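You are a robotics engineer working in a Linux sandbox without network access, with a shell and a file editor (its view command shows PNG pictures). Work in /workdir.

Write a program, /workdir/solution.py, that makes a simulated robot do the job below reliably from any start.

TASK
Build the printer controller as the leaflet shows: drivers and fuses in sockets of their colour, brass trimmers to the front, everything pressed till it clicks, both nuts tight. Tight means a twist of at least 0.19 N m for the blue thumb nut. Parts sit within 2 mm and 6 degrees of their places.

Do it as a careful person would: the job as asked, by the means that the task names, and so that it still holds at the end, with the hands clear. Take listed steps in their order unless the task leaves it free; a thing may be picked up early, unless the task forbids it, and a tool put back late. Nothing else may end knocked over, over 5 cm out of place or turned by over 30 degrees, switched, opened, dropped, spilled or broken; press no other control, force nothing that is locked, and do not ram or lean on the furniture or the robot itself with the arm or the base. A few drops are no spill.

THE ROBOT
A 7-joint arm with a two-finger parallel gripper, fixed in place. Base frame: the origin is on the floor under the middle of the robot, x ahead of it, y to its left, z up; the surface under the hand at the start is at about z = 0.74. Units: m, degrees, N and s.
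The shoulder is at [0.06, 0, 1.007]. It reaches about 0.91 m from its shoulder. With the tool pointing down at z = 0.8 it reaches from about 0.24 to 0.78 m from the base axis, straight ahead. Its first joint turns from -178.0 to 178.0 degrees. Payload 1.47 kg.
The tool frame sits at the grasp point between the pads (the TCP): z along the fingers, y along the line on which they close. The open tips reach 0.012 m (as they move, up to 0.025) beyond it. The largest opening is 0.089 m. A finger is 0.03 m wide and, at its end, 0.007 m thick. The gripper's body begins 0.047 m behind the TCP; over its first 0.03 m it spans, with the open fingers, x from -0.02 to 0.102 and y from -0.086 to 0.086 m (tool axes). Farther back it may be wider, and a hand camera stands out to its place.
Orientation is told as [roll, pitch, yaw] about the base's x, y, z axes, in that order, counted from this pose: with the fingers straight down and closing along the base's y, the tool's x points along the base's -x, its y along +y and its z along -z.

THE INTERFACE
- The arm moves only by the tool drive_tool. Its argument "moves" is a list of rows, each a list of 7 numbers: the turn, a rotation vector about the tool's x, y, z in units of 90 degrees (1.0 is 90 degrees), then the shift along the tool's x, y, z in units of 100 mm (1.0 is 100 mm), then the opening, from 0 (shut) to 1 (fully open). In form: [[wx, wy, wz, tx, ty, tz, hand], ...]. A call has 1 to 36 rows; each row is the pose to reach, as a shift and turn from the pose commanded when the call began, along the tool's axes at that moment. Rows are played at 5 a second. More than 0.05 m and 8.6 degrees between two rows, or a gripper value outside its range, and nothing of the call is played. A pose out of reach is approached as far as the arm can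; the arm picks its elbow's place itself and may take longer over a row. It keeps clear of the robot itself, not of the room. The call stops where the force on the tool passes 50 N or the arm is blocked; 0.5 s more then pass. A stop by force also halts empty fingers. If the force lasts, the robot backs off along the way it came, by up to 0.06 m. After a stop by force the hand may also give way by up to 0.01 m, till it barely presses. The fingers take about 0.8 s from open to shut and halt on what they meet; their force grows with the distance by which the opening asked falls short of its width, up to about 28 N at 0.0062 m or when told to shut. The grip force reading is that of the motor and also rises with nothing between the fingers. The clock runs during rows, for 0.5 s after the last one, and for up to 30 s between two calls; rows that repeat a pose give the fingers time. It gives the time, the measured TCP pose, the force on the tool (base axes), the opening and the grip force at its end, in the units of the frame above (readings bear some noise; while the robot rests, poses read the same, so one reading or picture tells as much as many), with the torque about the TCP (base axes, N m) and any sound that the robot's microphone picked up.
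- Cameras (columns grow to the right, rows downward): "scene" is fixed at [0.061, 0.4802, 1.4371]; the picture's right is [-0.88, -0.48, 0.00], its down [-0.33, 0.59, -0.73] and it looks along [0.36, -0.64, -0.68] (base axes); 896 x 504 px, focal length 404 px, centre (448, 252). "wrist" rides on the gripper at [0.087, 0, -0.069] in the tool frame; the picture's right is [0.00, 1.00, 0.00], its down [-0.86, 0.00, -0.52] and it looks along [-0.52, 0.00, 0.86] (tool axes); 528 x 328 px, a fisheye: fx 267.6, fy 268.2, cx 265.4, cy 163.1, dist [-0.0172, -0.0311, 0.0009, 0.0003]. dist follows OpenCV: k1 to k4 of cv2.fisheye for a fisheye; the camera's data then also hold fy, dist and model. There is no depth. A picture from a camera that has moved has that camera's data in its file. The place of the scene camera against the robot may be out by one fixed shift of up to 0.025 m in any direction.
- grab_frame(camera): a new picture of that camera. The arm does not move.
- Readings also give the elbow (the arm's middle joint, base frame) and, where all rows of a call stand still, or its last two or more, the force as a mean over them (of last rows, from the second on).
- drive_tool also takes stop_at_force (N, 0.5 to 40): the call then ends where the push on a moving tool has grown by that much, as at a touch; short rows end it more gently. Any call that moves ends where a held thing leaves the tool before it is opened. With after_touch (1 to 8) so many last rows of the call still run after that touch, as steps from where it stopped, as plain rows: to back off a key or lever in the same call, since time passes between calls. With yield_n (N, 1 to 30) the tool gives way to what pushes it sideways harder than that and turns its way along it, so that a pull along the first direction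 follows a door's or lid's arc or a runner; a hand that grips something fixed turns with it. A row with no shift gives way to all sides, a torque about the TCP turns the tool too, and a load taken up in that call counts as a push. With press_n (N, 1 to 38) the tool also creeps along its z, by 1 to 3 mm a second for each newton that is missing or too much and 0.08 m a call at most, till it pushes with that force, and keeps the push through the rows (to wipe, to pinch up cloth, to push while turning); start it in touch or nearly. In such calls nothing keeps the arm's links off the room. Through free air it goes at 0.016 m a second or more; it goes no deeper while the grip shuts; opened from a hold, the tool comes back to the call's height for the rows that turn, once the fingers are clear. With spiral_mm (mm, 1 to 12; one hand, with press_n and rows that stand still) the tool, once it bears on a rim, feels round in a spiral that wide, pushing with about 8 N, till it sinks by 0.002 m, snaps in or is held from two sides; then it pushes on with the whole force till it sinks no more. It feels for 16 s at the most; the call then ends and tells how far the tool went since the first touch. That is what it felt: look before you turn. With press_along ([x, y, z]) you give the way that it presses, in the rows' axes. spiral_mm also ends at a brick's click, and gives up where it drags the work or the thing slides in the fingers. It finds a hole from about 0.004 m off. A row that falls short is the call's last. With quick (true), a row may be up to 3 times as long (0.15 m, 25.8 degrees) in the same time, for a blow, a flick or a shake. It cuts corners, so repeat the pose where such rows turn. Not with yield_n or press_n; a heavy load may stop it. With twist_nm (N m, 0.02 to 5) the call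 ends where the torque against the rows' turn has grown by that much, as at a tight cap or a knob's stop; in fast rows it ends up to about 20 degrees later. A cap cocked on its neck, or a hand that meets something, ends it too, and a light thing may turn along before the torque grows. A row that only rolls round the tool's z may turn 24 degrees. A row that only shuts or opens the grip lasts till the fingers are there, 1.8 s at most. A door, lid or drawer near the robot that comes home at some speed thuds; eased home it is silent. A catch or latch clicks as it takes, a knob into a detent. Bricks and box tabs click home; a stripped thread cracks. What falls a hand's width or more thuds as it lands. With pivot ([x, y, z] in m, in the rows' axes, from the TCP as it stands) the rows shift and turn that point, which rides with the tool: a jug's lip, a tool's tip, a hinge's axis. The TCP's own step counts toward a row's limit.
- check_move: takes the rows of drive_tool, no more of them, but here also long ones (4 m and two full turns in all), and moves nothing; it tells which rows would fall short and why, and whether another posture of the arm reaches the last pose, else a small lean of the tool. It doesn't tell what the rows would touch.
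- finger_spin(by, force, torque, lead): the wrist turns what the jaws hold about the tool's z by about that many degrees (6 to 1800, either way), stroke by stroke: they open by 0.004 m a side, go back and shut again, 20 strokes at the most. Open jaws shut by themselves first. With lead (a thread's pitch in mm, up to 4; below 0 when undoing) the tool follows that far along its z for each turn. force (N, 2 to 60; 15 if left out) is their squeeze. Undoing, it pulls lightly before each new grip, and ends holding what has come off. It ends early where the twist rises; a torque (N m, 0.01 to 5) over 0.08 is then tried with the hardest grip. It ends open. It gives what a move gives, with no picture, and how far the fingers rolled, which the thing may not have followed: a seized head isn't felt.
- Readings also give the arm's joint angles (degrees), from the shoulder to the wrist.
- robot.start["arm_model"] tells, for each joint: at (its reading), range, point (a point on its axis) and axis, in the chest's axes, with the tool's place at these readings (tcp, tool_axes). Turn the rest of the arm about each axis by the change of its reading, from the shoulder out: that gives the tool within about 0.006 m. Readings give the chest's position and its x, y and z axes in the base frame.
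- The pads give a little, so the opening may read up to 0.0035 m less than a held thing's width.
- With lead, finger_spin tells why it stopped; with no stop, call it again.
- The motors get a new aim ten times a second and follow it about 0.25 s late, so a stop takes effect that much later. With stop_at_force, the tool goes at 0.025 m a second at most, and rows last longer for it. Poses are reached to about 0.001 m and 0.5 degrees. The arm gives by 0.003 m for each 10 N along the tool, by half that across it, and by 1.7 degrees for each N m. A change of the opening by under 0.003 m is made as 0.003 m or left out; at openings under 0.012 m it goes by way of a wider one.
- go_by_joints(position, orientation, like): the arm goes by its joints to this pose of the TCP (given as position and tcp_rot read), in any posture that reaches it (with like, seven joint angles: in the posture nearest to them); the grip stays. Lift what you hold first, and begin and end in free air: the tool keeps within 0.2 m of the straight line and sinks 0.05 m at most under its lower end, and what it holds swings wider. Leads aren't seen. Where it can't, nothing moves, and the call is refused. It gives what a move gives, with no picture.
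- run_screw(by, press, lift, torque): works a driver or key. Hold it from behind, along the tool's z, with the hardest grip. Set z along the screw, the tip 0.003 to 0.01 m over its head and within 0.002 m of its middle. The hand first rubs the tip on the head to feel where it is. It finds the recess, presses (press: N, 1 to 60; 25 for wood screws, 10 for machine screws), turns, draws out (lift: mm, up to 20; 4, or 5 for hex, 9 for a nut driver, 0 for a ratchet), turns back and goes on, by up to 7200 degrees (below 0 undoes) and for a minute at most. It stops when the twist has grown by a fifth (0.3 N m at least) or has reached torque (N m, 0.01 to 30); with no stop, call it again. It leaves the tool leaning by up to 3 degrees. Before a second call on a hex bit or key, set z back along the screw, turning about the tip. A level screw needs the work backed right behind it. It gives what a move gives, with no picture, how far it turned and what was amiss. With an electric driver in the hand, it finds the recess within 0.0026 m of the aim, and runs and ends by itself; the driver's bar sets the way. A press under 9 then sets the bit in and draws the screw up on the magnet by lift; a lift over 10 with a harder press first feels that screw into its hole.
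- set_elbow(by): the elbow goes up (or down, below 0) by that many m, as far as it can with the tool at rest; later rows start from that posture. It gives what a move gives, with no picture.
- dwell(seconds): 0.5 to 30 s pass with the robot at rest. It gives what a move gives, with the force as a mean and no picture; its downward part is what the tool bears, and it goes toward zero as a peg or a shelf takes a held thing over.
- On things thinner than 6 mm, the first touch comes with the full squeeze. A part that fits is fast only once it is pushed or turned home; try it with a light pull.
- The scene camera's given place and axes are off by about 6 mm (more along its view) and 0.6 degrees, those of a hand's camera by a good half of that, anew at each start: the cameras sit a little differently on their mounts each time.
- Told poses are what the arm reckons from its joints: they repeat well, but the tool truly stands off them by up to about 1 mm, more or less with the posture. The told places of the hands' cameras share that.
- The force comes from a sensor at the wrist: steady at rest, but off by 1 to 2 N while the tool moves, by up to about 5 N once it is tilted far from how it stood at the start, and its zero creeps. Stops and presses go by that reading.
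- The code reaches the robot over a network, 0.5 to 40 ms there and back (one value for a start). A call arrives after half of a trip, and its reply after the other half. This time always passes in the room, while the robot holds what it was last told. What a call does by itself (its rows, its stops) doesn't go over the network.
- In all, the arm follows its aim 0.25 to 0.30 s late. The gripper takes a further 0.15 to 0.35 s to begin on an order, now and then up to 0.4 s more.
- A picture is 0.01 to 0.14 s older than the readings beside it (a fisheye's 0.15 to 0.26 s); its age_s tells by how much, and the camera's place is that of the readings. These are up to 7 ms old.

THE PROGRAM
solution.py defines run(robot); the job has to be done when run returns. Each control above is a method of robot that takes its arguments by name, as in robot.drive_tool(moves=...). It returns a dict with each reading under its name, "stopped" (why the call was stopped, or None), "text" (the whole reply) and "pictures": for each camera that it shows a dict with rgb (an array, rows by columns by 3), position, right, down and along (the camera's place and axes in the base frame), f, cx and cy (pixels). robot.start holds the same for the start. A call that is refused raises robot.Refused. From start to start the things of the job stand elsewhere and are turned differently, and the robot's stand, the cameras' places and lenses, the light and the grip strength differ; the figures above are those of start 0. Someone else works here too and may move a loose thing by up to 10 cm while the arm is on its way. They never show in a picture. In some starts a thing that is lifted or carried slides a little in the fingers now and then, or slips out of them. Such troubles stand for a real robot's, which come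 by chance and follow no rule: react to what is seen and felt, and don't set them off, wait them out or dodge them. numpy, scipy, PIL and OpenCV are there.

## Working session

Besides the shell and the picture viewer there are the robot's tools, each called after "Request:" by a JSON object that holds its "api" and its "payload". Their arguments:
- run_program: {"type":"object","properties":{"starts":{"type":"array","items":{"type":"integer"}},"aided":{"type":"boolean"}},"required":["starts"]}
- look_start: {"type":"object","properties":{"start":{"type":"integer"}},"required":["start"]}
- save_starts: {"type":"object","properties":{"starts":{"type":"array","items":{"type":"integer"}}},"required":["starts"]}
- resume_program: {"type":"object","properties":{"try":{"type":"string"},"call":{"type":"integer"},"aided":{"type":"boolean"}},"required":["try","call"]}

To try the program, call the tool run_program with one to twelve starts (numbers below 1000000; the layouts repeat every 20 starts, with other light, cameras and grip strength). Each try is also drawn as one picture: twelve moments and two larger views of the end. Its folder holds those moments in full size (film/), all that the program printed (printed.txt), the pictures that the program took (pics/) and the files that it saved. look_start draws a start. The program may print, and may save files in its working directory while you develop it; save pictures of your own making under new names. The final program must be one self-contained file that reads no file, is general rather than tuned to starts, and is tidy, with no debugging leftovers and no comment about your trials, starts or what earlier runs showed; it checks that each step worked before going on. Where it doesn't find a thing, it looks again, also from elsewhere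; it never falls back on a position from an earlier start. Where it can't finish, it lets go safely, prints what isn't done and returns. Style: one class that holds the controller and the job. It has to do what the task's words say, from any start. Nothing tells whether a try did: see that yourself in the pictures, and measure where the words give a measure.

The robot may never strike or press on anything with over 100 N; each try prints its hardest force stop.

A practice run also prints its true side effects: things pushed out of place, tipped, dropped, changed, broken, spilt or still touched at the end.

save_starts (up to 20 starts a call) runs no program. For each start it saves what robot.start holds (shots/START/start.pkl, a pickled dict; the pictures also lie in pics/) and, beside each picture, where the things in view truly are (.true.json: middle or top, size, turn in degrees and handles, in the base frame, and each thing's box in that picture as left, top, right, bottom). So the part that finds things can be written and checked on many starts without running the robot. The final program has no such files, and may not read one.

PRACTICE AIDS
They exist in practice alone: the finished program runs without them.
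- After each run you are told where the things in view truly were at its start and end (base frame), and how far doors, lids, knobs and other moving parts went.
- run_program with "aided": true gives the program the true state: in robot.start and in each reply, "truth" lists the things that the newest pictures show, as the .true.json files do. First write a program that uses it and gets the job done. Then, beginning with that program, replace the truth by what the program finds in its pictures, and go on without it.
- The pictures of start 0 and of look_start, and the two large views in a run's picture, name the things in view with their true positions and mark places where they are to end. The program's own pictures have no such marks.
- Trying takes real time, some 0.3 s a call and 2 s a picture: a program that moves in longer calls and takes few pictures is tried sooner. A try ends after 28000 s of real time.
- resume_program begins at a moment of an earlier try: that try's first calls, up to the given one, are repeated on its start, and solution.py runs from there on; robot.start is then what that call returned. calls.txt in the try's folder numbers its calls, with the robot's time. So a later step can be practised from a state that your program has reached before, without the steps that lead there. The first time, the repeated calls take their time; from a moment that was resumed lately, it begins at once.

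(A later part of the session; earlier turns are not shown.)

```bash
cd /workdir; cat src/f_class.py | sed -n 520,640p; cat src/z_dev.py; cat x1.py x3.py
```

```text
        elif abs(self.gap - held.width) > 2 * MM:
            raise Trouble("it has turned in the fingers")

    def offer(self, seat):
        """Brings the held part over its seat, a small one from the nearer side and low, and lowers it till it
        touches; tells the tool's pose for the seat."""
        part = self.held.part
        above = shift(0, 0, part.entry + 12 * MM)
        row, here = (apply(inv(self.base), T[:3, 3])[1] for T in (seat, self.tool))
        aside = shift(self.base[:3, 1] * (np.copysign(0.06, row if abs(row) > MM else here) - row) * (part.tips > 0))
        self.travel(aside @ above @ seat @ inv(self.held.pose))
        self.check_hold()
        goal = seat @ inv(self.held.pose)
        self.move(above @ goal, 0.015)
        self.rest()
        self.settle(above @ goal)
        self.feel(goal)
        return goal

    def insert(self, seat):
        """Puts the held part in its place and presses it till it clicks. The cover has no catch."""
        part, self.clicked = self.held.part, False
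        goal = self.offer(seat)
        touch = self.tool[2, 3]
        log('touched', seat[:3, :3].T @ (self.tool[:3, 3] - goal[:3, 3]) / MM, 'seat yaw in tool', round(heading(self.held.pose[:3, 0])))
        self.press(7)
        log('offered', seat[:3, :3].T @ (self.tool[:3, 3] - goal[:3, 3]) / MM)
        if self.tool[2, 3] - goal[2, 3] > 3 * MM and not self.clicked and part is not SINK:
            self.press(10, spiral_mm=3)
            log('spiralled', seat[:3, :3].T @ (self.tool[:3, 3] - goal[:3, 3]) / MM)
        inside = self.tool[2, 3] < max(goal[2, 3] + 3.3 * MM, touch - 3 * MM)
        for force in (16, 26)[:1 + int(inside)]:
            if not self.clicked and part is not COVER and self.tool[2, 3] > goal[2, 3] - 1.5 * MM:
                self.press(force)
        if not inside and not self.clicked:
            raise Trouble("it did not go into its place")
        log('pressed', seat[:3, :3].T @ (self.tool[:3, 3] - goal[:3, 3]) / MM, self.clicked)
        self.press(3)
        self.release()
        if not self.clicked and part is not COVER:
            self.push_home(part, seat)

    def push_home(self, part, seat):
        """Presses on a part that sits in its place with the shut fingertips."""
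        top = apply(seat, (0, -2 * MM, 1.6 * MM) if part is BOARD else (0, 2 * MM * (part in DRIVERS), part.size[2]))
        goal = min((hand_pose(top + tip_reach(0) * Z, heading(self.base[:3, 0]) + side) for side in (0, 180)), key=roll_of)
        self.opening = 0
        self.mend_posture()
        self.travel(shift(0, 0, 15 * MM) @ goal)
        self.rest()
        self.settle(shift(0, 0, 10 * MM) @ goal)
        self.feel(goal)
        log('tips touch', (self.tool[:3, 3] - goal[:3, 3]) / MM)
        for force in (20, 35):
            if not self.clicked:
                self.press(force)
        log('pushed', (self.tool[:3, 3] - goal[:3, 3]) / MM, self.clicked)
        self.press(3)
        self.lift(30 * MM)
        if not self.clicked:
            raise Trouble("it did not click")

    def screw_on(self, seat):
        """Sets the held nut on its stud and turns it down till the twist tells that it is tight."""
        goal = self.offer(seat)
        self.press(4)
        log('nut offered', (self.tool[:3, 3] - goal[:3, 3]) / MM)
        self.held, rolled, tight = None, 0, False
        while rolled < 4000 and not tight:
            reply = self.note(self.robot.finger_spin(by=1080, force=15, torque=NUT_TWIST, lead=NUT_PITCH))
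            rolled, tight = rolled + max(reply["fingers rolled"], 100), "rose to the torque" in reply["text"]
            log('spun', (self.tool[:3, 3] - goal[:3, 3]) / MM, rolled, reply['stopped'])
        self.aim, self.opening = self.tool, opening_for(self.gap)
        self.lift(30 * MM)
        if not tight or rolled < 1500:
            raise Trouble("it did not come tight on the cover")

    def recover(self):
        """Frees the hand, setting down whatever it still holds loose."""
        self.rest()
        if self.held and not self.clicked:
            self.lift(30 * MM)
            self.put_down(self.held.rest)
        else:
            self.held = None
            self.set_gap(self.gap + 6 * MM)
            self.lift(30 * MM)

    def fit_part(self, part, seat):
        for _ in range(6):
            self.clicked = False
            try:
                (self.screw_on if part is NUT else self.insert)(self.fetch(part, seat))
            except (Trouble, self.robot.Refused) as trouble:
                print(f"{part.name}: {trouble}")
                log('TROUBLE', part.name, trouble)
                self.recover()
                if not self.clicked:
                    continue
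            self.fitted.append(part)
            self.fixed = np.maximum(self.fixed, solid_heights(part.model, seat, self.base))
            return
        raise Trouble(f"the {part.name} is not fitted")

    def prepare(self):
        self.base = self.calibrate(BASE, self.find_base())
        self.fixed = solid_heights(BASE, self.base, self.base)
        self.survey()


import pickle, time, sys, traceback
np.set_printoptions(precision=1, suppress=True, linewidth=200)
SHOTS = []
_look = ControllerBuilder.look
def _logged_look(self):
    v = _look(self)
    v.joints = self.joints
    f = sys._getframe(1); names = []
    while f and len(names) < 5:
        if f.f_code.co_name[0] != '<': names.append(f.f_code.co_name)
        f = f.f_back
    v.name = '<'.join(names); v.number = len(SHOTS); v.step = len(self.fitted)
    v.truth = getattr(self.robot, 'truth', None)
    if self.held:
        v.hold, v.part = self.held.pose, self.held.part.name
        c = apply(self.tool @ self.held.pose, self.held.part.middle)
        near = [t for t in v.truth or [] if isinstance(t, dict) and 'centre' in t and v.part.split()[0] in t['name'] and v.part.split()[-1] in t['name']]
        if near:
            t = min(near, key=lambda t: np.linalg.norm(c - t['centre'])); ax = turn(Z, heading(self.tool[:3, 1]) - 90)[:3, :3]
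            log('truth in hand', ax.T @ (t['centre'] - c) / MM, 'tilt', t.get('tilt'), 'yaw', round(wrap(t['yaw'] - heading((self.tool @ self.held.pose)[:3, 0]))))
    SHOTS.append(packed(v))
    return v
ControllerBuilder.look = _logged_look
def packed(v):
    d = dict(vars(v)); d['rgb'] = np.uint8(np.round(v.rgb * 255)); d.pop('hidden'); d.pop('bare', 0); d.pop('pale', 0); return d
def unpacked(d):
    v = Record(**d); v.rgb = v.rgb.astype(np.float32) / 255; v.hidden = hidden_by_hand(v, 2); return v
def truly(b, part):
    return [(np.round(np.array(t['centre']) * 1000).tolist(), t['yaw'], t['tilt']) for t in getattr(b.robot, 'truth', None) or [] if part.name.split()[0] in t['name'] and part.name.split()[-1] in t['name']]
_inspect = ControllerBuilder.inspect
def _logged_inspect(self, part, T):
    r = _inspect(self, part, T)
    c = apply(T if r is None else r, part.middle) / MM; near = sorted(truly(self, part), key=lambda t: np.linalg.norm(t[0] - c))[:1]
    if near and (r is None or not upright(r) or np.linalg.norm(near[0][0] - c) > 2.5): log('  truth', 'NOT FOUND' * (r is None), near[0][0] - c, *near[0][1:])
    return r
ControllerBuilder.inspect = _logged_inspect
def show(T):
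    return np.round(np.r_[T[:3, 3] * 1000, Rotation.from_matrix(T[:3, :3]).as_euler('xyz', degrees=True)], 1).tolist()

LOG = open('log.txt', 'w')
_KEEP = ('stops so far', 'mean force','clock','position','tcp_rot','ft_force','torque','finger_gap','grasp_force','joint angles','elbow','chest position','chest axes',"joints allow a turn about the tool's z of")
def log(*a):
    print('#', *[str(x).replace('np.float64', '').replace('array', '') for x in a], file=LOG, flush=True)
LIMIT = [3500]
class Spy:
    def __init__(self, robot, n=0):
        self.r, self.start, self.n, self.Refused, self.spent = robot, robot.start, n, robot.Refused, 0
    def __getattr__(self, name):
        def call(**kw):
            self.n += 1
            if self.n > LIMIT[0]: raise KeyboardInterrupt('call limit')
            f = sys._getframe(1); who = []
            while f and len(who) < 4:
                if f.f_code.co_name not in ('play', 'move', '<genexpr>', '<listcomp>', '<lambda>', 'run', '_logged_look'): who.append(f.f_code.co_name)
                f = f.f_back
            t = time.time(); o = getattr(self.r, name)(**kw); self.spent += time.time() - t
            if 'truth' in o: self.truth = o['truth']
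            o['text'] = o['text'].split('truth:')[0]
            extra = [l.replace('the force on the tool changed by as much as was asked; the commanded pose now lies on the', 'TOUCH').split(" row's line")[0][:420] for l in o['text'].split('\n') if l.split(':')[0] not in _KEEP]
            opts = {k: v for k, v in kw.items() if k not in ('moves', 'press_along')}
            def out(*a): print(self.n, *a, file=LOG, flush=True)
            if name == 'check_move':
                if 'every row' not in o['text']: out('check', '<'.join(who[1:3]), o['text'][18:130])
            elif name == 'grab_frame': out('picture', len(SHOTS), '<'.join(who[1:]))
            elif name != 'dwell' or extra:
                out('<'.join(who[:2]), name if name != 'drive_tool' else len(kw['moves']), *opts.values(), *np.round(np.array(o['position']) * 1000, 1), o['tcp_rot'], 'F', o['ft_force'], 'g', round(o['finger_gap'] * 1000, 1), 'q7', int(o['joint angles'][6]), *extra)
            return o
        return call
ALL = {p.name: p for p in [BOARD, COVER, *SMALL_PARTS]}
def checkpoint(b, tag):
    b.rest()
    d = {k: v for k, v in vars(b).items() if k not in ('robot', 'views', 'fitted', 'held')}
    d['bad_guesses'] = [(p.name, T) for p, T in b.bad_guesses]
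    d['spots'] = [Record(**{**vars(s), 'matches': {p.name: m for p, m in s.matches.items()}}) for s in b.spots]
    d['fitted'] = [p.name for p in b.fitted]; d['n'] = b.robot.n
    d['held'] = b.held and {**vars(b.held), 'part': b.held.part.name}
    if b.views is not getattr(checkpoint, 'last', None):
        checkpoint.last, checkpoint.file = b.views, f'survey_{tag}.pkl'
        pickle.dump([packed(v) for v in b.views], open(checkpoint.file, 'wb'))
    d['survey_file'] = checkpoint.file
    for k in ('loose', 'fixed', 'holder'): d[k] = cv2.imencode('.png', np.uint16(d[k] * 1e5))[1]
    pickle.dump(d, open(f'state_{tag}.pkl', 'wb'))
    log(f'==== checkpoint {tag} call {b.robot.n} real {time.time() - T0:.0f} sim {b.robot.spent:.0f}')
def restore(robot, folder, tag):
    d = pickle.load(open(f'{folder}/state_{tag}.pkl', 'rb'))
    b = ControllerBuilder.__new__(ControllerBuilder)
    b.robot = robot and Spy(robot, d['n'])
    b.views = [unpacked(v) for v in pickle.load(open(f'{folder}/{d.pop("survey_file")}', 'rb'))]
    b.bad_grips = []; vars(b).update(d); b.fitted = [ALL[n] for n in b.fitted]
    b.bad_guesses = [(ALL[n], T) for n, T in d.get('bad_guesses', [])]
    b.usual = table_tone(b.views, b.base)
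    for s in b.spots: s.matches = {ALL[n]: m for n, m in s.matches.items()}; s.search = getattr(s, 'search', 8 * MM)
    if b.held: b.held = Record(**{**b.held, 'part': ALL[b.held['part']]})
    for k in ('loose', 'fixed', 'holder'): setattr(b, k, cv2.imdecode(d[k], -1).astype(np.float32) / 1e5 if k in d else 0 * b.loose)
    for k, v in dict(mishap=None, doubted=None, untouched=b.loose > 0, bench=b.loose != 0.05).items(): vars(b).setdefault(k, v)
    b.bad_grips = []
    return b
T0 = time.time()
def dev_run(robot, resume=None, until=99, body=None, only=None, limit=3500):
    LIMIT[0] = limit
    import warnings; warnings.simplefilter('ignore')
    try:
        if resume: b = restore(robot, '/workdir/runs/' + resume[0], resume[1])
        else:
            b = ControllerBuilder(Spy(robot)); b.prepare()
            log('base', show(b.base), 'mount', twist_between(b.told_mount, b.mount)[:3] / MM, len(b.spots), 'spots')
        if body: return body(b)
        for i, (part, seat) in list(enumerate(leaflet()))[len(b.fitted):until]:
            if only and i not in only: continue
            checkpoint(b, i)
            b.fit_part(part, b.base @ seat)
        checkpoint(b, len(b.fitted))
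    except BaseException:
        print(traceback.format_exc()[-400:] if not isinstance(sys.exc_info()[1], Trouble) else sys.exc_info()[1]); log('END', traceback.format_exc())
    finally:
        pickle.dump(SHOTS, open('views.pkl', 'wb'))
def run(robot):
    drop_run(robot, steps=(1, 3, 6, 8, 12, 13, 14, 17, 18), only=[0, 1, 3, 6, 8, 12, 13, 14, 16, 17, 18], limit=2600)
RNG = np.random.default_rng(int(time.time()))
DROP = Record(armed=False, steps=(), where='table')
_play = ControllerBuilder.play
def _dropping_play(self, poses, **options):
    caller = [f.name for f in traceback.extract_stack()[-5:]]
    if DROP.armed and self.held and 'offer' in caller and not options:
        xy = np.abs([apply(inv(self.base), T[:3, 3])[:2] for T in poses])
        over = (xy[:, 0] < 0.125) & (xy[:, 1] < (0.05 if DROP.where == 'table' else 0.035))
        ok = np.flatnonzero(~over if DROP.where == 'table' else over)
        if len(ok):
            DROP.armed = False
            k = int(RNG.choice(ok)); k = max(k - 1, 0)
            poses = (list(poses) + [poses[-1]] * 3)[:k + 3]
            rows = self.rows(poses)
            for r in rows[k:]: r[6] = opening_for(min(self.held.width + 7 * MM, 0.088))
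            self.note(self.robot.drive_tool(moves=rows)); self.aim = self.tool
            at = apply(poses[min(k + 1, len(poses) - 1)] @ self.held.pose, self.held.part.middle)
            log('INJECTED drop', self.held.part.name, 'at', apply(inv(self.base), at) / MM)
            return _play(self, [self.aim] * 4)
    return _play(self, poses, **options)
ControllerBuilder.play = _dropping_play
def drop_run(robot, steps, where='table', only=None, resume=None, limit=3500):
    DROP.where = where
    def body(b):
        for i, (part, seat) in enumerate(leaflet()):
            if only and i not in only: continue
            checkpoint(b, i)
            DROP.armed = i in steps
            try: b.fit_part(part, b.base @ seat)
            except Trouble as t:
                log('FAILED', part.name); print('FAILED', part.name)
                if part in (BOARD, COVER): return
        checkpoint(b, 20)
    dev_run(robot, body=body, limit=limit, resume=resume)
```

```bash
cd /workdir; cat src/c_parts.py src/d_arm.py
```

```text
# ---------------------------------------------------------------- the kit (mm; x right, y back, z up from the foot)

SIDES = (-1, 1)
DRIVER_COLOURS = ("red", "green", "purple", "white", "blue")
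DRIVER_X = (-68.2, -34.1, 0, 34.1, 68.2)
BACK_ROW, FRONT_ROW = 14.5, -17.8
FUSE_X = {"red": -37.5, "yellow": 37.5}
HEADER_X = (-74.5, 74.5)
STUD_X = (-108.6, 108.6)
SLOT_Y = 22
STAND, HOLDER_PLATE = 12 * MM, 4 * MM
NUT_PITCH, NUT_TWIST = 1.4, 0.25


def base_solids():
    solids = [block("slate", 205.2, 57.2, (0, 4.1))]
    for s in SIDES:
        solids += [block("slate", (s * 102.6, s * 114.8), 57.2, (0, 43)),
                   block("slate", (s * 114.8, s * 136.6), 24, (0, 4)),
                   rod("steel", (s * 127.4, 0), 8.7, (4, 5.8)),
                   rod("steel", (s * 108.6, 0), 4.8, (43, 58)),
                   rod("slate", (s * 92, 18), 4.5, (10, 16))]
    return solids + [rod("slate", (x, s * 18), 9.5, (4.1, 10)) for x in (-92, 0, 92) for s in SIDES]


def socket_solids(paint, x, y, crosswise=False):
    def bar(paint, offset, width, length, z):
        if crosswise:
            return block(paint, about(x, length), about(y + offset, width), z)
        return block(paint, about(x + offset, width), about(y, length), z)

    return ([bar(paint, 0, 7.6, 22.85, (1.6, 7.3))] + [bar(paint, s * 6.35, 5.1, 22.85, (1.6, 9.9)) for s in SIDES]
            + [bar("dark " + paint, s * 6.35, 2.4, 20.5, mark(9.9)) for s in SIDES])


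def board_solids():
    solids = [block("navy", 200, 58, (0, 1.6))] + [rod("black", (s * 91.6, 18), 4.4, mark(1.6)) for s in SIDES]
    for paint, x in zip(DRIVER_COLOURS, DRIVER_X):
        solids += socket_solids(paint, x, BACK_ROW)
    for x in (-51.2, -17.1, 17.1, 51.2):
        solids += [block("black", about(x, 5.6), about(19, 5.6), (1.6, 2.9)), rod("steel", (x, 8.1), 5.2, (1.6, 6))]
    for paint, x in FUSE_X.items():
        solids += [block(paint, about(x, 21.3), about(FRONT_ROW, 7.1), (1.6, 8.7)),
                   block("dark " + paint, about(x, 18.4), about(FRONT_ROW, 2.8), mark(8.7))]
    for x in HEADER_X:
        solids += frame("pine", (x, FRONT_ROW), (22.5, 11.4), 1.3, (1.6, 9.6))
    return solids + socket_solids("black", 0, FRONT_ROW, crosswise=True)


def cover_solids():
    solids = [block("white", 230, 58.2, (0, 3.9)), rod("teal", (0, 0), 31.8, mark(3.9))]
    solids += frame("white", (0, 0), (47.2, 47.2), 2.4, (3.9, 7.5))
    for s in SIDES:
        solids.append(rod("steel", (s * 108.5, 0), 7.2, mark(3.9)))
        solids += [block("black", about(s * (39 + 8 * i), 1.8), 36.2, mark(3.9)) for i in range(6)]
    return solids


def module_solids(paint):
    solids = [block(paint, 15.2, 20.3, (8.6, 10.1))]
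    for s in SIDES:
        solids.append(block("black", about(s * 6.35, 2.5), 20.3, (6, 8.6)))
        for y in (np.arange(8) - 3.5) * 2.54:
            solids += [block("brass", about(s * 6.35, 0.7), about(y, 0.7), (0, 6)),
                       block("brass", about(s * 6.35, 1.2), about(y, 1.2), mark(10.1))]
    return solids


def driver_solids(paint):
    return module_solids(paint) + [block("black", 9, about(2, 9), (10.1, 11.1)),
                                   rod("brass", (0, -7.8), 4.3, (10.1, 11.7))]


def radio_solids():
    return module_solids("black") + [block("steel", 9.8, 13.7, (10.1, 12.8))]


def sink_solids():
    return ([block("metal", 13, 13, (0, 2.4)), block("dark metal", 13, 13, mark(2.4))]
            + [block("metal", about(i * 2.975, 1.1), 13, (2.42, 11.6)) for i in range(-2, 3)])


def fuse_solids(paint):
    return ([block(paint, 18.8, 5, (7, 19))] + [block("steel", about(s * 4.6, 5.2), 0.8, (0, 7)) for s in SIDES]
            + [block("dark " + paint, about(s * 1.3, 1.8), 3, mark(19)) for s in SIDES])


def terminal_solids():
    solids = [block("green", 21, 11, (8, 21)), block("green", 18, 7, (0, 8))]
    for x in (np.arange(4) - 1.5) * 5.05:
        solids += [rod("steel", (15, x), 3.1, span, axis=1) for span in ((-5.52, -5.5), mark(5.5))]
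        solids.append(block("black", about(x, 3), 3.8, mark(21)))
    return solids


def fan_solids():
    corners = [(18, -20), (20, -18), (20, 18), (18, 20), (-18, 20), (-20, 18), (-20, -18), (-18, -20)]
    return ([prism("black", corners, 0, 10), rod("dark black", (0, 0), 36, mark(10)),
             rod("blue", (0, 0), 16.4, mark(10.03))]
            + [rod("slate", (x * 15.6, y * 15.6), 4.4, mark(10)) for x in SIDES for y in SIDES])


def nut_solids():
    return [rod("blue", (0, 0), 24.5, (0, 12)), rod("brass", (0, 0), 9.4, mark(12)),
            rod("black", (0, 0), 6.3, mark(12.03))]


def holder_solids():
    solids = [block("ivory", 31.2, 71.8, (0, 4))]
    for s in SIDES:
        solids += [block("ivory", 22, about(s * SLOT_Y, 7.5), (4, 12)),
                   block("dark ivory", 17, about(s * SLOT_Y, 3), mark(12))]
    return solids


class Part(Record):
    __eq__, __hash__ = object.__eq__, object.__hash__


def kind(name, solids, period, tips, entry, rests=(Z,), falls=(-Z, X, Y), shank=16.3, stand=0):
    """A kind of part. It looks the same after a turn by period. rests are the axes that may point up as it lies
    ready, falls those that may after a mishap. The fingertips reach down to the height tips on it, or to shank
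    when it is taken lying. It meets its place at entry over its seat. Upright, it waits at the height stand."""
    model = build(solids)
    low, high = model.points.min(0), model.points.max(0)

    def lying(ups):
        return [(shift(0, 0, stand * MM), period) if up is Z else (resting(model, up), period if up[2] == -1 else 360)
                for up in ups]

    return Part(name=name, model=model, paint=solids[0].paint, size=high - low, middle=(low + high) / 2,
                radius=np.linalg.norm(high - low) / 2, period=period, rests=lying(rests), falls=lying(falls),
                tips=tips * MM, entry=entry * MM, shank=shank * MM, stand=stand * MM)


BASE = build(base_solids())
HOLDER = kind("fuse holder", holder_solids(), 180, 0, 0)
BOARD = kind("board", board_solids(), 360, -4, 5, stand=12)
COVER = kind("cover", cover_solids(), 180, -4, 15, stand=12)
DRIVERS = [kind(paint + " driver", driver_solids(paint), 360, 5.6, 6, falls=(-Z, X, -X, Y, -Y)) for paint in DRIVER_COLOURS]
SINK = kind("heat sink", sink_solids(), 180, 3, 2)
FUSES = [kind(paint + " fuse", fuse_solids(paint), 180, 10, 5, (Z, Y), (Y + 0.4 * Z, Y - 0.4 * Z, -Z, X), 12.5, 5)
         for paint in FUSE_X]
RADIO = kind("radio module", radio_solids(), 180, 5.6, 6)
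TERMINAL = kind("terminal block", terminal_solids(), 180, 11, 7, (Z, Y), (-Z, X))
FAN = kind("fan", fan_solids(), 90, 5, 4)
NUT = kind("thumb nut", nut_solids(), 30, 3, 7)
SMALL_PARTS = [*DRIVERS, SINK, *FUSES, RADIO, TERMINAL, FAN, NUT]


def leaflet():
    """The steps in their order: a part and its seat on the base."""
    def on_board(x, y, z):
        return shift(x * MM, y * MM, (11 + z) * MM)

    return [(BOARD, on_board(0, 0, 0)),
            *((driver, on_board(x, BACK_ROW, 4.2)) for driver, x in zip(DRIVERS, DRIVER_X)),
            *((SINK, on_board(x, BACK_ROW + 2, 15.4)) for x in DRIVER_X),
            *((fuse, on_board(x, FRONT_ROW, 4.2)) for fuse, x in zip(FUSES, FUSE_X.values())),
            (RADIO, on_board(0, FRONT_ROW, 4.2) @ turn(Z, 90)),
            *((TERMINAL, on_board(x, FRONT_ROW, 2.6)) for x in HEADER_X),
            (COVER, shift(0, 0, 43.8 * MM)),
            (FAN, shift(0, 0, 48 * MM)),
            *((NUT, shift(x * MM, 0, 48 * MM)) for x in STUD_X)]


# ---------------------------------------------------------------- the hand

SHOULDER, SHOULDER_HEIGHT = np.array([0.06, 0, 0]), 1.007
FULL_GAP = 89 * MM
TRAVEL = 0.15


def hand_pose(at, side, tilt=0):
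    """The fingers pointing down at a place, the camera toward the heading side, then swung up by tilt."""
    return shift(at) @ turn(Z, side) @ DOWN @ turn(Y, tilt)


def tip_reach(gap):
    """How far the fingertips stand out beyond the TCP."""
    return np.interp(gap / MM, (0, 13, 22, 40, 58, 67, 89), (24.8, 25.3, 25.3, 24.2, 21.7, 19.5, 12.6)) * MM


def opening_for(gap):
    return float(np.interp(gap / MM, (0, 12.9, 22.1, 36, 70.9, 88.8), (0, 0.15, 0.25, 0.4, 0.8, 1)))


def hand_boxes(gap):
    """Boxes (low and high corner, tool frame) round the fingers, their linkage, the body, camera and wrist."""
    g, tip = gap / 2 / MM, tip_reach(gap) / MM
    finger = [((-15, g, tip - 19), (15, g + 7.5, tip)), ((-15, g, tip - 45), (15, g + 12.5, tip - 17)),
              ((-17, g, tip - 58), (17, g + 20, tip - 42)), ((-19, g, -55), (19, g + 38, tip - 52))]
    boxes = [np.sort(np.array(box) * (1, s, 1), axis=0) for box in finger for s in SIDES]
    return np.array(boxes + [((-26, -62, -77), (26, 62, -44)), ((-52, -55, -150), (52, 55, -77)),
                             ((20, -26, -100), (108, 26, -44)), ((-48, -48, -340), (48, 48, -150))]) * MM


@functools.lru_cache
def hand_points(gap):
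    """Points that fill the hand's boxes, and the volume (cubic mm) that each stands for."""
    points, volumes = [], []
    for low, high in hand_boxes(gap):
        counts = np.clip(np.round((high - low) / (3 * MM)), 2, 8).astype(int)
        points += itertools.product(*map(np.linspace, low, high, counts))
        volumes += [np.prod((high - low) / MM / counts)] * np.prod(counts)
    return np.array(points), np.array(volumes)


@functools.lru_cache
def fingers_closing(width, play):
    """Points of the hand as it closes on something from so many mm wider."""
    return np.concatenate([hand_points(gap)[0] for gap in (width - 2 * MM, width + play * MM)])


def corners_of(low, high):
    return np.array(list(itertools.product(*zip(low, high))))


def bearing(point):
    return heading(point - SHOULDER)


def to_stance(T, roll_near=0):
    """A pose as bearing, reach, height, roll of the wrist and lean: blending these keeps off the wrist's stop."""
    at, across = T[:3, 3], np.cross(-Z, T[:3, 2])
    lean = across / (np.linalg.norm(across) + 1e-12) * np.degrees(np.arctan2(np.linalg.norm(across), -T[2, 2]))
    roll = heading((turn(-lean, 1) @ T)[:3, 0]) - bearing(at)
    lean = apply(turn(Z, -bearing(at)), lean)
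    return np.r_[bearing(at), np.hypot(*(at - SHOULDER)[:2]), at[2], roll_near + wrap(roll - roll_near), lean[:2]]


def from_stance(stance):
    angle, reach, height, roll, *lean = stance
    return shift(SHOULDER) @ turn(Z, angle) @ shift(reach, 0, height) @ turn((*lean, 0), 1) @ hand_pose((0, 0, 0), roll)


def roll_of(T):
    return abs(to_stance(T)[3])


def overstretch(T):
    """How far the wrist would be beyond the arm's comfortable reach."""
    x, y, z = apply(inv(T), SHOULDER + SHOULDER_HEIGHT * Z)
    return max(np.hypot(np.hypot(x, y) - 0.076, z + 0.247) - 0.63, 0)


def way_round(start, end, base):
    """Points by way of which a load is carried past the assembly rather than over it."""
    corners = [[apply(base, (x, y, 0)) for y in (-0.065, 0.065)] for x in (-0.16, 0.16)]
    ways = [[]] + [way for pair in corners for way in (pair, pair[::-1], pair[:1], pair[1:])]

    def cost(way):
        points = apply(inv(base), [start, *way, end])[:, :2]
        over = np.all(np.abs(np.linspace(points[:-1], points[1:], 40)) < (0.13, 0.045), axis=2).mean(0)
        return np.linalg.norm(np.diff(points, axis=0), axis=1) @ (1 + 12 * over)

    return min(ways, key=cost)


def blend_stances(start, end, via):
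    """Stances from one to another that pass over the points via."""
    points = np.array([from_stance(start)[:3, 3], *via, from_stance(end)[:3, 3]])
    run = np.r_[0, np.cumsum(np.linalg.norm(np.diff(points[:, :2], axis=0), axis=1) + 1e-6)]
    count = 2 + int(min(max(run[-1] / 0.04, np.max(np.abs(end - start) / (6, 0.04, 0.04, 20, 20, 20))), 28))
    shares = np.union1d(np.linspace(0, 1, count), run / run[-1])
    stances = start + np.outer(shares, end - start)
    for column, values in enumerate(np.array([to_stance(shift(point) @ DOWN)[:2] for point in points]).T):
        stances[:, column] = np.interp(shares, run / run[-1], values)
    return stances


def subdivide(poses, metres, degrees):
    """The poses after the first, with enough between them that no step is longer than given."""
    steps = []
    for A, B in zip(poses, poses[1:]):
        length, angle = apart(A, B)
        n = int(max(length / metres, angle / degrees)) + 1
        steps += [nudge(A, twist_between(A, B) * k / n) for k in range(1, n + 1)]
    return steps


class Trouble(Exception):
    """A step that did not work out."""


def hidden_by_hand(view, margin):
    """The pixels that show the fingers or the lens's dark corners."""
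    mask = np.uint8(np.linalg.norm(pixel_grid(view.size) - view.centre, axis=2) > view.focal[0] * 0.97)
    for box in hand_boxes(view.gap)[:8]:
        outline = cv2.convexHull(np.round(project(view, apply(view.tool, corners_of(*box)))).astype(np.int32))
        cv2.fillConvexPoly(mask, outline, 1)
    return grow(mask, margin)


# ---------------------------------------------------------------- ways to take hold

SLANT = 60


def upright(T):
    return T[2, 2] > 0.85


def footing(part, T):
    """The level frame under the middle of a part, along its most level edges, and the part's size in it."""
    F = turn(Z, heading(T[:3, np.argmin(np.abs(T[2, :3]))]))
    points = apply(inv(F) @ T, part.model.points)
    low, high = points.min(0), points.max(0)
    return F @ shift(*(low + high)[:2] / 2, low[2]), high - low


def laid_flat(part, T, supports):
    """T made exact, if it is nearly a pose in which the part rests flat at one of these heights; else None."""
    up = T[:3, :3] @ np.round(T[2, :3])
    flat = nudge(T @ shift(part.middle), np.r_[0, 0, 0, np.cross(up, Z)]) @ shift(-part.middle)
    sink = min(footing(part, flat)[0][2, 3] - np.array(supports), key=abs)
    return shift(0, 0, -sink) @ flat if np.abs(T[2, :3]).max() > 0.994 and abs(sink) < 6 * MM else None


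def bite(flank, tip):
    """The share of a flank, given by its corners in the tool's frame, that a pad bears on."""
    x, _, z = np.linspace(*np.linspace(flank[:2], flank[2:], 6).transpose(1, 0, 2), 6).T
    return np.clip(np.minimum(tip - z, 15 * MM - np.abs(x)) / (1.5 * MM), 0, 1).mean()


def grip_frames(part, T):
    """Frames in the part's middle with y along a way to close on it, and how far (degrees) that is off its edges."""
    up = np.argmax(np.abs(T[2, :3]))
    F = T @ pose(part.middle, np.roll(np.eye(3), -up - 1, axis=1) * np.sign([T[2, up], 1, T[2, up]]))
    if upright(T):
        return [(F @ turn(Z, side), 0) for side in range(0, 360, min(90, part.period))]
    return [(S @ turn(Z, side), abs((side + 45) % 90 - 45)) for S in (F, level(F, F[2, 3])) for side in range(0, 360, 15)]


def same_grip(a, b):
    """Whether the fingertips come down on the same places."""
    tips = [apply(grip.tool, (0, 0, 25 * MM)) for grip in (a, b)]
    return np.linalg.norm(np.subtract(*tips)) < 5 * MM and abs(a.tool[:3, 1] @ b.tool[:3, 1]) > 0.98 and abs(a.gap - b.gap) < MM


def top_grips(part, T, floor):
    """Grips from above, raised where floor (the height of what is under points) is in the hand's way.
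    Only the plain ones, centred and straight, leave room to fit the part."""
    for F, skew in grip_frames(part, T):
        points = apply(inv(F) @ T, part.model.points)
        (_, left, foot), (_, right, _) = points.min(0), points.max(0)
        width, tip = right - left, tip_reach(right - left)
        flanks = [np.clip(points[np.abs(points[:, 1] - y) < MM], -15 * MM, 15 * MM) for y in (left, right)]
        stagger = max(flank[:, 0].min() for flank in flanks) - min(flank[:, 0].max() for flank in flanks)
        flanks = [apply(F, corners_of(flank.min(0), flank.max(0))[[0, 1, 4, 5]]) for flank in flanks]
        leans = (0, -12, 12, -24, 24, 36, 48) if part.tips > 0 else (0,)
        for offset, lean, play in itertools.product((0, -4, 4, -8, 8, -12, 12), leans, (10, 5) * int(width < 70 * MM)):
            tool = F @ hand_pose((offset * MM, (left + right) / 2, foot + part.tips * upright(T)), 0, lean) @ shift(0, 0, -tip)
            hand = apply(tool, fingers_closing(round(width, 3), play))
            raised = max(np.max(floor(hand) - hand[:, 2]) + 0.8 * MM, 0)
            tool = shift(0, 0, raised) @ tool
            share = min(bite(apply(inv(tool), flank), tip) for flank in flanks)
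            cost = max(200 / (share + 0.01) ** 2 - 500, 0) + 10 * skew + 50 * max(stagger, 0) / MM
            yield Record(tool=tool, width=width, gap=width + play * MM, slanted=False, share=share, skew=skew, stagger=stagger,
                         plain=lean == 0 and raised < 2 * MM and (abs(offset) < 5 or part.tips < 0),
                         cost=cost + 8 * abs(offset) + 6 * abs(lean) + 15 * (10 - play))


def slanted_grips(part, T):
    """Grips on a lying part from which a quarter turn of the hand brings its top up, or nearer to that."""
    F, size = footing(part, T)
    for side in range(0, 360, 90):
        ahead = F @ turn(Z, side)
        length, width = size[:2] if side % 180 == 0 else size[1::-1]
        if ahead[:3, 0] @ T[:3, 2] < -0.9 or T[2, 2] < -0.9:
            corner = (length / 2 - min(part.shank, length + 1.5 * MM), 0, 0.6 * MM)
            tool = ahead @ hand_pose(corner, 0, SLANT) @ shift(15 * MM, 0, -tip_reach(width))
            yield Record(tool=tool, width=width, gap=width + 10 * MM, slanted=True, plain=False,
                         cost=20 * length / MM * (T[2, 2] < -0.9))
```

```bash
cd /workdir; cat src/e_find.py src/a_geom.py
```

```text
# ---------------------------------------------------------------- finding things by their looks

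PAINTS = dict(red=(1.35, 0.35, 0.3), green=(0.45, 1.15, 0.62), purple=(0.78, 0.45, 1.05), white=(2, 1.95, 1.85),
              blue=(0.42, 0.66, 1.35), yellow=(1.6, 1.35, 0.3), black=(0.33, 0.33, 0.34), brass=(1.5, 1.25, 0.75),
              metal=(1.7, 1.7, 1.7), steel=(1.3, 1.3, 1.3), slate=(0.62, 0.62, 0.65), navy=(0.28, 0.42, 0.72),
              pine=(0.4, 1, 0.6), teal=(0.4, 0.8, 0.75), ivory=(1.6, 1.55, 1.42))
HUES = dict(red=-8, yellow=-80, green=-132, blue=108, purple=55)
TABLE_GREY = 0.45


def face_colours(model, T):
    """The colours to be expected of the table and of each face."""
    colours = np.full((len(model.shade), 3), TABLE_GREY, np.float32)
    upward = np.r_[1, np.maximum(model.normal @ T[2, :3], 0)]
    for (paint, _), shade in model.shades.items():
        here, dim = model.shade == shade, 0.3 if paint.endswith("metal") else 0.55
        light = (dim + (1 - dim) * upward[here, None]) * (0.4 if paint.startswith("dark") else 1)
        colours[here] *= light * PAINTS[paint.split()[-1]]
    return colours


def tones(rgb):
    """Logarithmic colours, with hue counting for more than brightness."""
    logs = np.log(rgb + 0.05)
    return 1.7 * logs - 0.7 * logs.mean(-1, keepdims=True)


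def likeness(plan, model, T, margin=4):
    """How like the model (1 is exactly) the plan looks, for each shift of T; and the shift of the first entry."""
    window = left, top, right, bottom = window_round(plan, apply(T, model.points), margin + 1)
    faces = draw(plan, model, T, window, 4)
    drawn, solid = (cv2.resize(image, (right - left, bottom - top), interpolation=cv2.INTER_AREA)
                    for image in (face_colours(model, T)[faces], np.float32(faces > 0)))
    shadow = 0.5 * blur(solid, 5 * MM / plan.step) * (1 - solid)
    mask = grow(solid > 0.5, margin).astype(np.float32)
    wanted = tones(blur(drawn * (1 - shadow[..., None]), plan.softness))
    wanted = (wanted - wanted[mask > 0].mean(0)) * mask[..., None]
    seen = tones(plan.rgb)
    seen[plan.hidden] = np.median(seen, axis=(0, 1))

    def slide(image, kernel):
        return cv2.matchTemplate(np.ascontiguousarray(image), kernel, cv2.TM_CCORR)

    spread = slide((seen ** 2).sum(2), mask) - sum(slide(seen[..., c], mask) ** 2 for c in range(3)) / mask.sum()
    return 2 * slide(seen, wanted) / (spread + (wanted ** 2).sum()), np.array([-left, -top])


def best_matches(plan, model, poses):
    """Each of the poses, shifted to where it suits the plan best, as (likeness, pose), the best first."""
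    found = []
    for T in poses:
        scores, first = likeness(plan, model, T)
        _, score, _, at = cv2.minMaxLoc(scores)
        found.append((score, shift(*(first + at) * (plan.step, -plan.step), 0) @ T))
    return sorted(found, key=lambda match: -match[0])


def find_large(view, model, T, half, turns):
    """The likeness and pose of a large flat thing in a square round T, turned from it by up to so many degrees."""
    for half, yaws in ((half, range(-turns, turns, 5)), (0.19, range(-3, 4))):
        plan = plan_view(view, T[:3, 3], half, half / 110)
        score, T = best_matches(plan, model, [T @ turn(Z, yaw) for yaw in yaws])[0]
    return score, T


# ---------------------------------------------------------------- a height map of the bench

CELL = 2 * MM
BENCH_CORNER, BENCH_CELLS = np.array([-0.38, -0.32]), (440, 340)
LEVELS = np.array([2, 6, 10, 14, 19, 25, 33, 43, 55, 70, 88, 108, 130]) * MM


def table_tone(views, base):
    """The colour that prevails round the base."""
    points = bench_points(base, 0)[60:260:4, 80:330:4]
    seen = [sample(view, tones(view.rgb), points)[sample(view, np.float32(~view.hidden), points) > 0.9] for view in views]
    return np.median(np.concatenate(seen), axis=0)


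def bare_table(view, usual):
    """The pixels that show the table: large smooth patches of its usual colour."""
    tone = blur(tones(view.rgb), 0.9)
    slope = np.sqrt(sum((np.gradient(tone, axis=axis) ** 2).mean(2) for axis in (0, 1)))
    grey = (tone - usual).mean(2)
    alike = (np.abs(tone - usual - grey[..., None]).max(2) < 0.13) & (grey < 0.25) & (grey > -0.55) & ~view.hidden
    if not alike.any():
        return alike
    smooth = alike & ~grow(slope > 0.012 + 1.5 * np.percentile(slope[alike], 35), 1)
    _, patch, stats, _ = cv2.connectedComponentsWithStats(np.uint8(smooth), connectivity=4)
    return grow(smooth & (stats[patch, cv2.CC_STAT_AREA] > 1200), 2) & ~view.hidden


def colourless(view, usual):
    """The view with everything of a strong colour left out."""
    coloured = np.ptp(blur(tones(view.rgb), 0.9) - usual, axis=2) > 0.5
    return Record(**{**vars(view), "hidden": view.hidden | coloured})


def bench_points(base, z):
    cells = BENCH_CORNER + pixel_grid(BENCH_CELLS) * CELL
    return apply(base, np.dstack([cells, np.full(cells.shape[:2], z)]))


def height_map(views, base):
    """How high things may stand on each cell, and the cells of the bench. Space is empty where a fifth of
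    the views see the table through it."""
    masks = [np.dstack([view.bare, ~view.hidden]).astype(np.float32) for view in views]
    heights = np.zeros(BENCH_CELLS[::-1], np.float32)
    for z, above in zip(LEVELS, np.r_[LEVELS[1:], 0.2]):
        points = bench_points(base, z)
        bare, seen = sum((sample(view, mask, points) > 0.5) * 1 for view, mask in zip(views, masks)).transpose(2, 0, 1)
        if z == LEVELS[0]:
            stats = cv2.connectedComponentsWithStats(np.uint8(~grow(bare <= 0.7 * seen, 3)))[2][1:]
            left, top, width, depth, _ = stats[stats[:, cv2.CC_STAT_AREA].argmax()]
            bench = np.zeros(bare.shape, bool)
            bench[max(top - 2, 0):top + depth + 2, max(left - 2, 0):left + width + 2] = True
        heights[(bare < np.maximum(seen / 5, 1)) & (seen > 0) & bench & (heights > z - 20 * MM)] = (z + above) / 2
    return heights, bench


def cells_of(points, base):
    """Row and column of the cells under points."""
    cells = np.round((apply(inv(base), points)[..., :2] - BENCH_CORNER) / CELL).astype(int)
    return tuple(np.clip(cells[..., i], 0, BENCH_CELLS[i] - 1) for i in (1, 0))


def solid_heights(model, T, base):
    """The height map of a model."""
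    heights = np.zeros(BENCH_CELLS[::-1], np.float32)
    solids = [apply(T, corners_of(*box)) for box in zip(model.low, model.high)]
    for corners in sorted(solids, key=lambda corners: corners[:, 2].max()):
        outline = cv2.convexHull(np.int32(np.c_[cells_of(corners, base)[::-1]]))
        cv2.fillConvexPoly(heights, outline, corners[:, 2].max() - base[2, 3])
    return heights


def widened(heights, by):
    return cv2.dilate(heights, cv2.getStructuringElement(cv2.MORPH_ELLIPSE, (2 * round(by / CELL) + 1,) * 2))


def spot_at(point, area=1.0, search=8 * MM):
    """A place where a small part may be: area is that of the patch round it, matches how like each part it looks."""
    return Record(at=point, area=area, search=search, matches={})


def spots_on(taken, base):
    """Points that cover the small things in a map of taken cells, each with the area of its patch."""
    taken = np.uint8(grow(~grow(~taken, 2), 2))
    _, patch, stats, _ = cv2.connectedComponentsWithStats(taken, connectivity=4)
    inside = cv2.distanceTransform(taken, cv2.DIST_L2, 5) * CELL
    inside = blur(inside * ~grow(inside > 34 * MM, 20), 1)
    points, spots = bench_points(base, 0), []
    while inside.max() > 4 * MM:
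        cell = np.unravel_index(inside.argmax(), inside.shape)
        spots.append(spot_at(points[cell], stats[patch[cell], cv2.CC_STAT_AREA] * CELL ** 2))
        inside[np.linalg.norm(points - points[cell], axis=2) < max(15 * MM, 1.3 * inside.max())] = 0
    return spots


def plan_of(view, part, middle, search):
    step = max(np.linalg.norm(view.camera[:3, 3] - middle) / view.focal[0], part.radius / 26)
    return plan_view(view, middle, search + part.radius + 16 * step, step)


def find_small(view, part, rests, spot, search, turn_step=15):
    """How like a part the view looks within some distance of a spot: (likeness, pose), the best first."""
    plan = plan_of(view, part, spot + 6 * MM * Z, search)
    return best_matches(plan, part.model, [shift(spot) @ turn(Z, yaw) @ rest for rest, period in rests
                                           for yaw in range(0, period, turn_step)])


def views_of(views, spot):
    """The views that show a spot, those from straight above first."""
    def clear(view):
        ring = spot + 15 * MM * np.array([[X, Y, -X, -Y, 0 * Z]])
        return sample(view, np.float32(view.hidden), ring, outside=1).max() == 0

    return sorted(filter(clear, views), key=lambda view: np.linalg.norm(view.camera[:3, 3] - spot))


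def likeness_at(views, part, T):
    """How like the part at this very pose the views look."""
    scores = []
    for view in views:
        field, (x, y) = likeness(plan_of(view, part, apply(T, part.middle), 0), part.model, T)
        scores.append(field[max(-y - 1, 0):2 - y, max(-x - 1, 0):2 - x].max())
    return float(np.mean(scores))


def has_its_colour(views, part, T, usual):
    """Whether the part's main paint shows where it should, judged against the table's usual tone."""
    own = [shade for (paint, _), shade in part.model.shades.items() if paint == part.paint]
    pixels = np.concatenate([view.rgb[np.isin(part.model.shade, own)[draw(view, part.model, T)] & ~view.hidden]
                             for view in views])
    if not len(pixels):
        return False
    red, green, blue = np.median(tones(pixels), axis=0) - usual
    strength, hue = np.hypot(red - green, blue - green), heading((red - green, blue - green))
    return strength > 0.3 and abs(wrap(hue - HUES[part.paint])) < 22 if part.paint in HUES else strength < 0.55


def find_holder(views, spots):
    """The pose of the fuse holder at one of these spots, or None."""
    matches = [find_small(view.pale, HOLDER, HOLDER.rests, spot.at, 16 * MM)[0]
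               for spot in spots if spot.area > 0.002 for view in views_of(views, spot.at)[:1]]
    results = [fit([view.pale for view in views_of(views, T[:3, 3])[:3]], HOLDER.model, T, (3, 3, 0.05, 0.05, 0.05, 8))
               for _, T in sorted(matches, key=lambda match: -match[0])[:8]]
    best = max(filter(None, results), key=lambda result: result.score, default=None)
    return best.pose if best and best.score > 0.5 else None


def recognise(views, part, rests, spot, search):
    """The pose of a part near a spot that suits close views best, with its fit and likeness; or None."""
    guesses = [sorted((match for view in views for match in find_small(view, part, [rest], spot, search, 10)),
                      key=lambda match: -match[0]) for rest in rests]
    best, found = max(matches[0][0] for matches in guesses), []
    for matches in guesses:
        tried = []
        for score, T in matches:
            if score > 0.65 * best and all(apart(T, S)[1] > 40 for S in tried) and len(tried) < 4:
                tried.append(T)
                loose = (2, 2, 3, 2, 2, 6) if T[2, 2] > 0.9 else (2, 2, 3, 10, 10, 6)
                if result := fit(views, part.model, T, loose):
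                    result.likeness = likeness_at(views, part, result.pose)
                    found.append(result)
    if not found:
        return None
    first = max(found, key=lambda result: result.score + result.likeness)
    rivals = [result for result in found if result.score + result.likeness > first.score + first.likeness - 0.25]
    return max(rivals, key=lambda result: result.gain / abs(first.gain) + result.likeness)
import functools
import itertools
from types import SimpleNamespace as Record

import cv2
import numpy as np
from scipy.ndimage import maximum_filter1d
from scipy.optimize import least_squares
from scipy.spatial.transform import Rotation

MM = 1e-3
X, Y, Z = np.eye(3)


# ---------------------------------------------------------------- poses (4 x 4, metres)

def pose(at=(0, 0, 0), rot=np.eye(3)):
    T = np.eye(4)
    T[:3, :3], T[:3, 3] = rot, at
    return T


def shift(*by):
    return pose(np.ravel(by))


def turn(axis, degrees):
    return pose(rot=Rotation.from_rotvec(np.multiply(axis, degrees), degrees=True).as_matrix())


DOWN = turn(X, 180)


def inv(T):
    return pose(-T[:3, :3].T @ T[:3, 3], T[:3, :3].T)


def apply(T, points):
    return np.asarray(points) @ T[:3, :3].T + T[:3, 3]


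def nudge(T, twist):
    """T shifted along the outer axes and turned about its own origin."""
    return pose(T[:3, 3] + twist[:3], Rotation.from_rotvec(twist[3:]).as_matrix() @ T[:3, :3])


def twist_between(A, B):
    """The twist that nudges A into B."""
    return np.r_[B[:3, 3] - A[:3, 3], Rotation.from_matrix(B[:3, :3] @ A[:3, :3].T).as_rotvec()]


def apart(A, B):
    """Distance (m) and angle (degrees) between two poses."""
    twist = twist_between(A, B)
    return np.linalg.norm(twist[:3]), np.degrees(np.linalg.norm(twist[3:]))


def heading(vector):
    return np.degrees(np.arctan2(vector[1], vector[0]))


def level(T, z):
    """T set level at a height."""
    return shift(*T[:2, 3], z) @ turn(Z, heading(T[:3, 0]))


def wrap(degrees):
    return (degrees + 180) % 360 - 180


def unit(vector):
    return vector / np.linalg.norm(vector, axis=-1, keepdims=True)


# ---------------------------------------------------------------- views (a fisheye, or with no lens a pinhole)

def project(view, points):
    """Pixels of points in the base frame."""
    p = apply(inv(view.camera), points)
    r = np.hypot(p[..., 0], p[..., 1]) + 1e-12
    angle = np.minimum(np.arctan2(r, p[..., 2]), 1.5)
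    bent = np.tan(angle) if view.lens is None else angle * np.polyval(view.lens, angle ** 2)
    return view.centre + view.focal * p[..., :2] * (bent / r)[..., None]


def rays(view, pixels):
    """Unit directions in the base frame through pixels."""
    p = (np.asarray(pixels, float) - view.centre) / view.focal
    bent = np.hypot(p[..., 0], p[..., 1]) + 1e-12
    angle = np.arctan(bent)
    for _ in range(0 if view.lens is None else 6):
        angle = np.minimum(bent / np.polyval(view.lens, angle ** 2), 1.5)
    local = np.concatenate([p * (np.sin(angle) / bent)[..., None], np.cos(angle)[..., None]], -1)
    return local @ view.camera[:3, :3].T


def on_level(view, pixels, z):
    """Where the rays through pixels meet the level z."""
    ray, eye = rays(view, pixels), view.camera[:3, 3]
    return eye + ray * ((z - eye[2]) / np.minimum(ray[..., 2], -0.05))[..., None]


def sample(view, image, points, outside=0):
    """What an image of this view shows at a grid of points."""
    uv = project(view, points).astype(np.float32)
    return cv2.remap(image, uv[..., 0], uv[..., 1], cv2.INTER_LINEAR, borderValue=(outside,) * 3)


def pixel_grid(size):
    return np.dstack(np.meshgrid(np.arange(size[0]), np.arange(size[1])))


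def plan_view(view, middle, half, step):
    """The view as a camera in its place, looking straight down, would show a square round middle."""
    eye, n = view.camera[:3, 3], int(2 * half / step)
    plan = Record(camera=shift(eye) @ DOWN, focal=(eye[2] - middle[2]) / step, lens=None, size=(n, n), step=step,
                  centre=(n - 1) / 2 + (eye - middle)[:2] * (1, -1) / step)
    points = on_level(plan, pixel_grid(plan.size), middle[2])
    coarser = step * view.focal[0] / np.linalg.norm(eye - middle)
    plan.rgb = sample(view, blur(view.rgb, 0.4 * coarser), points)
    plan.hidden = sample(view, view.hidden.astype(np.float32), points, outside=1) > 0
    plan.softness = np.hypot(view.softness / coarser, 0.4)
    return plan
```

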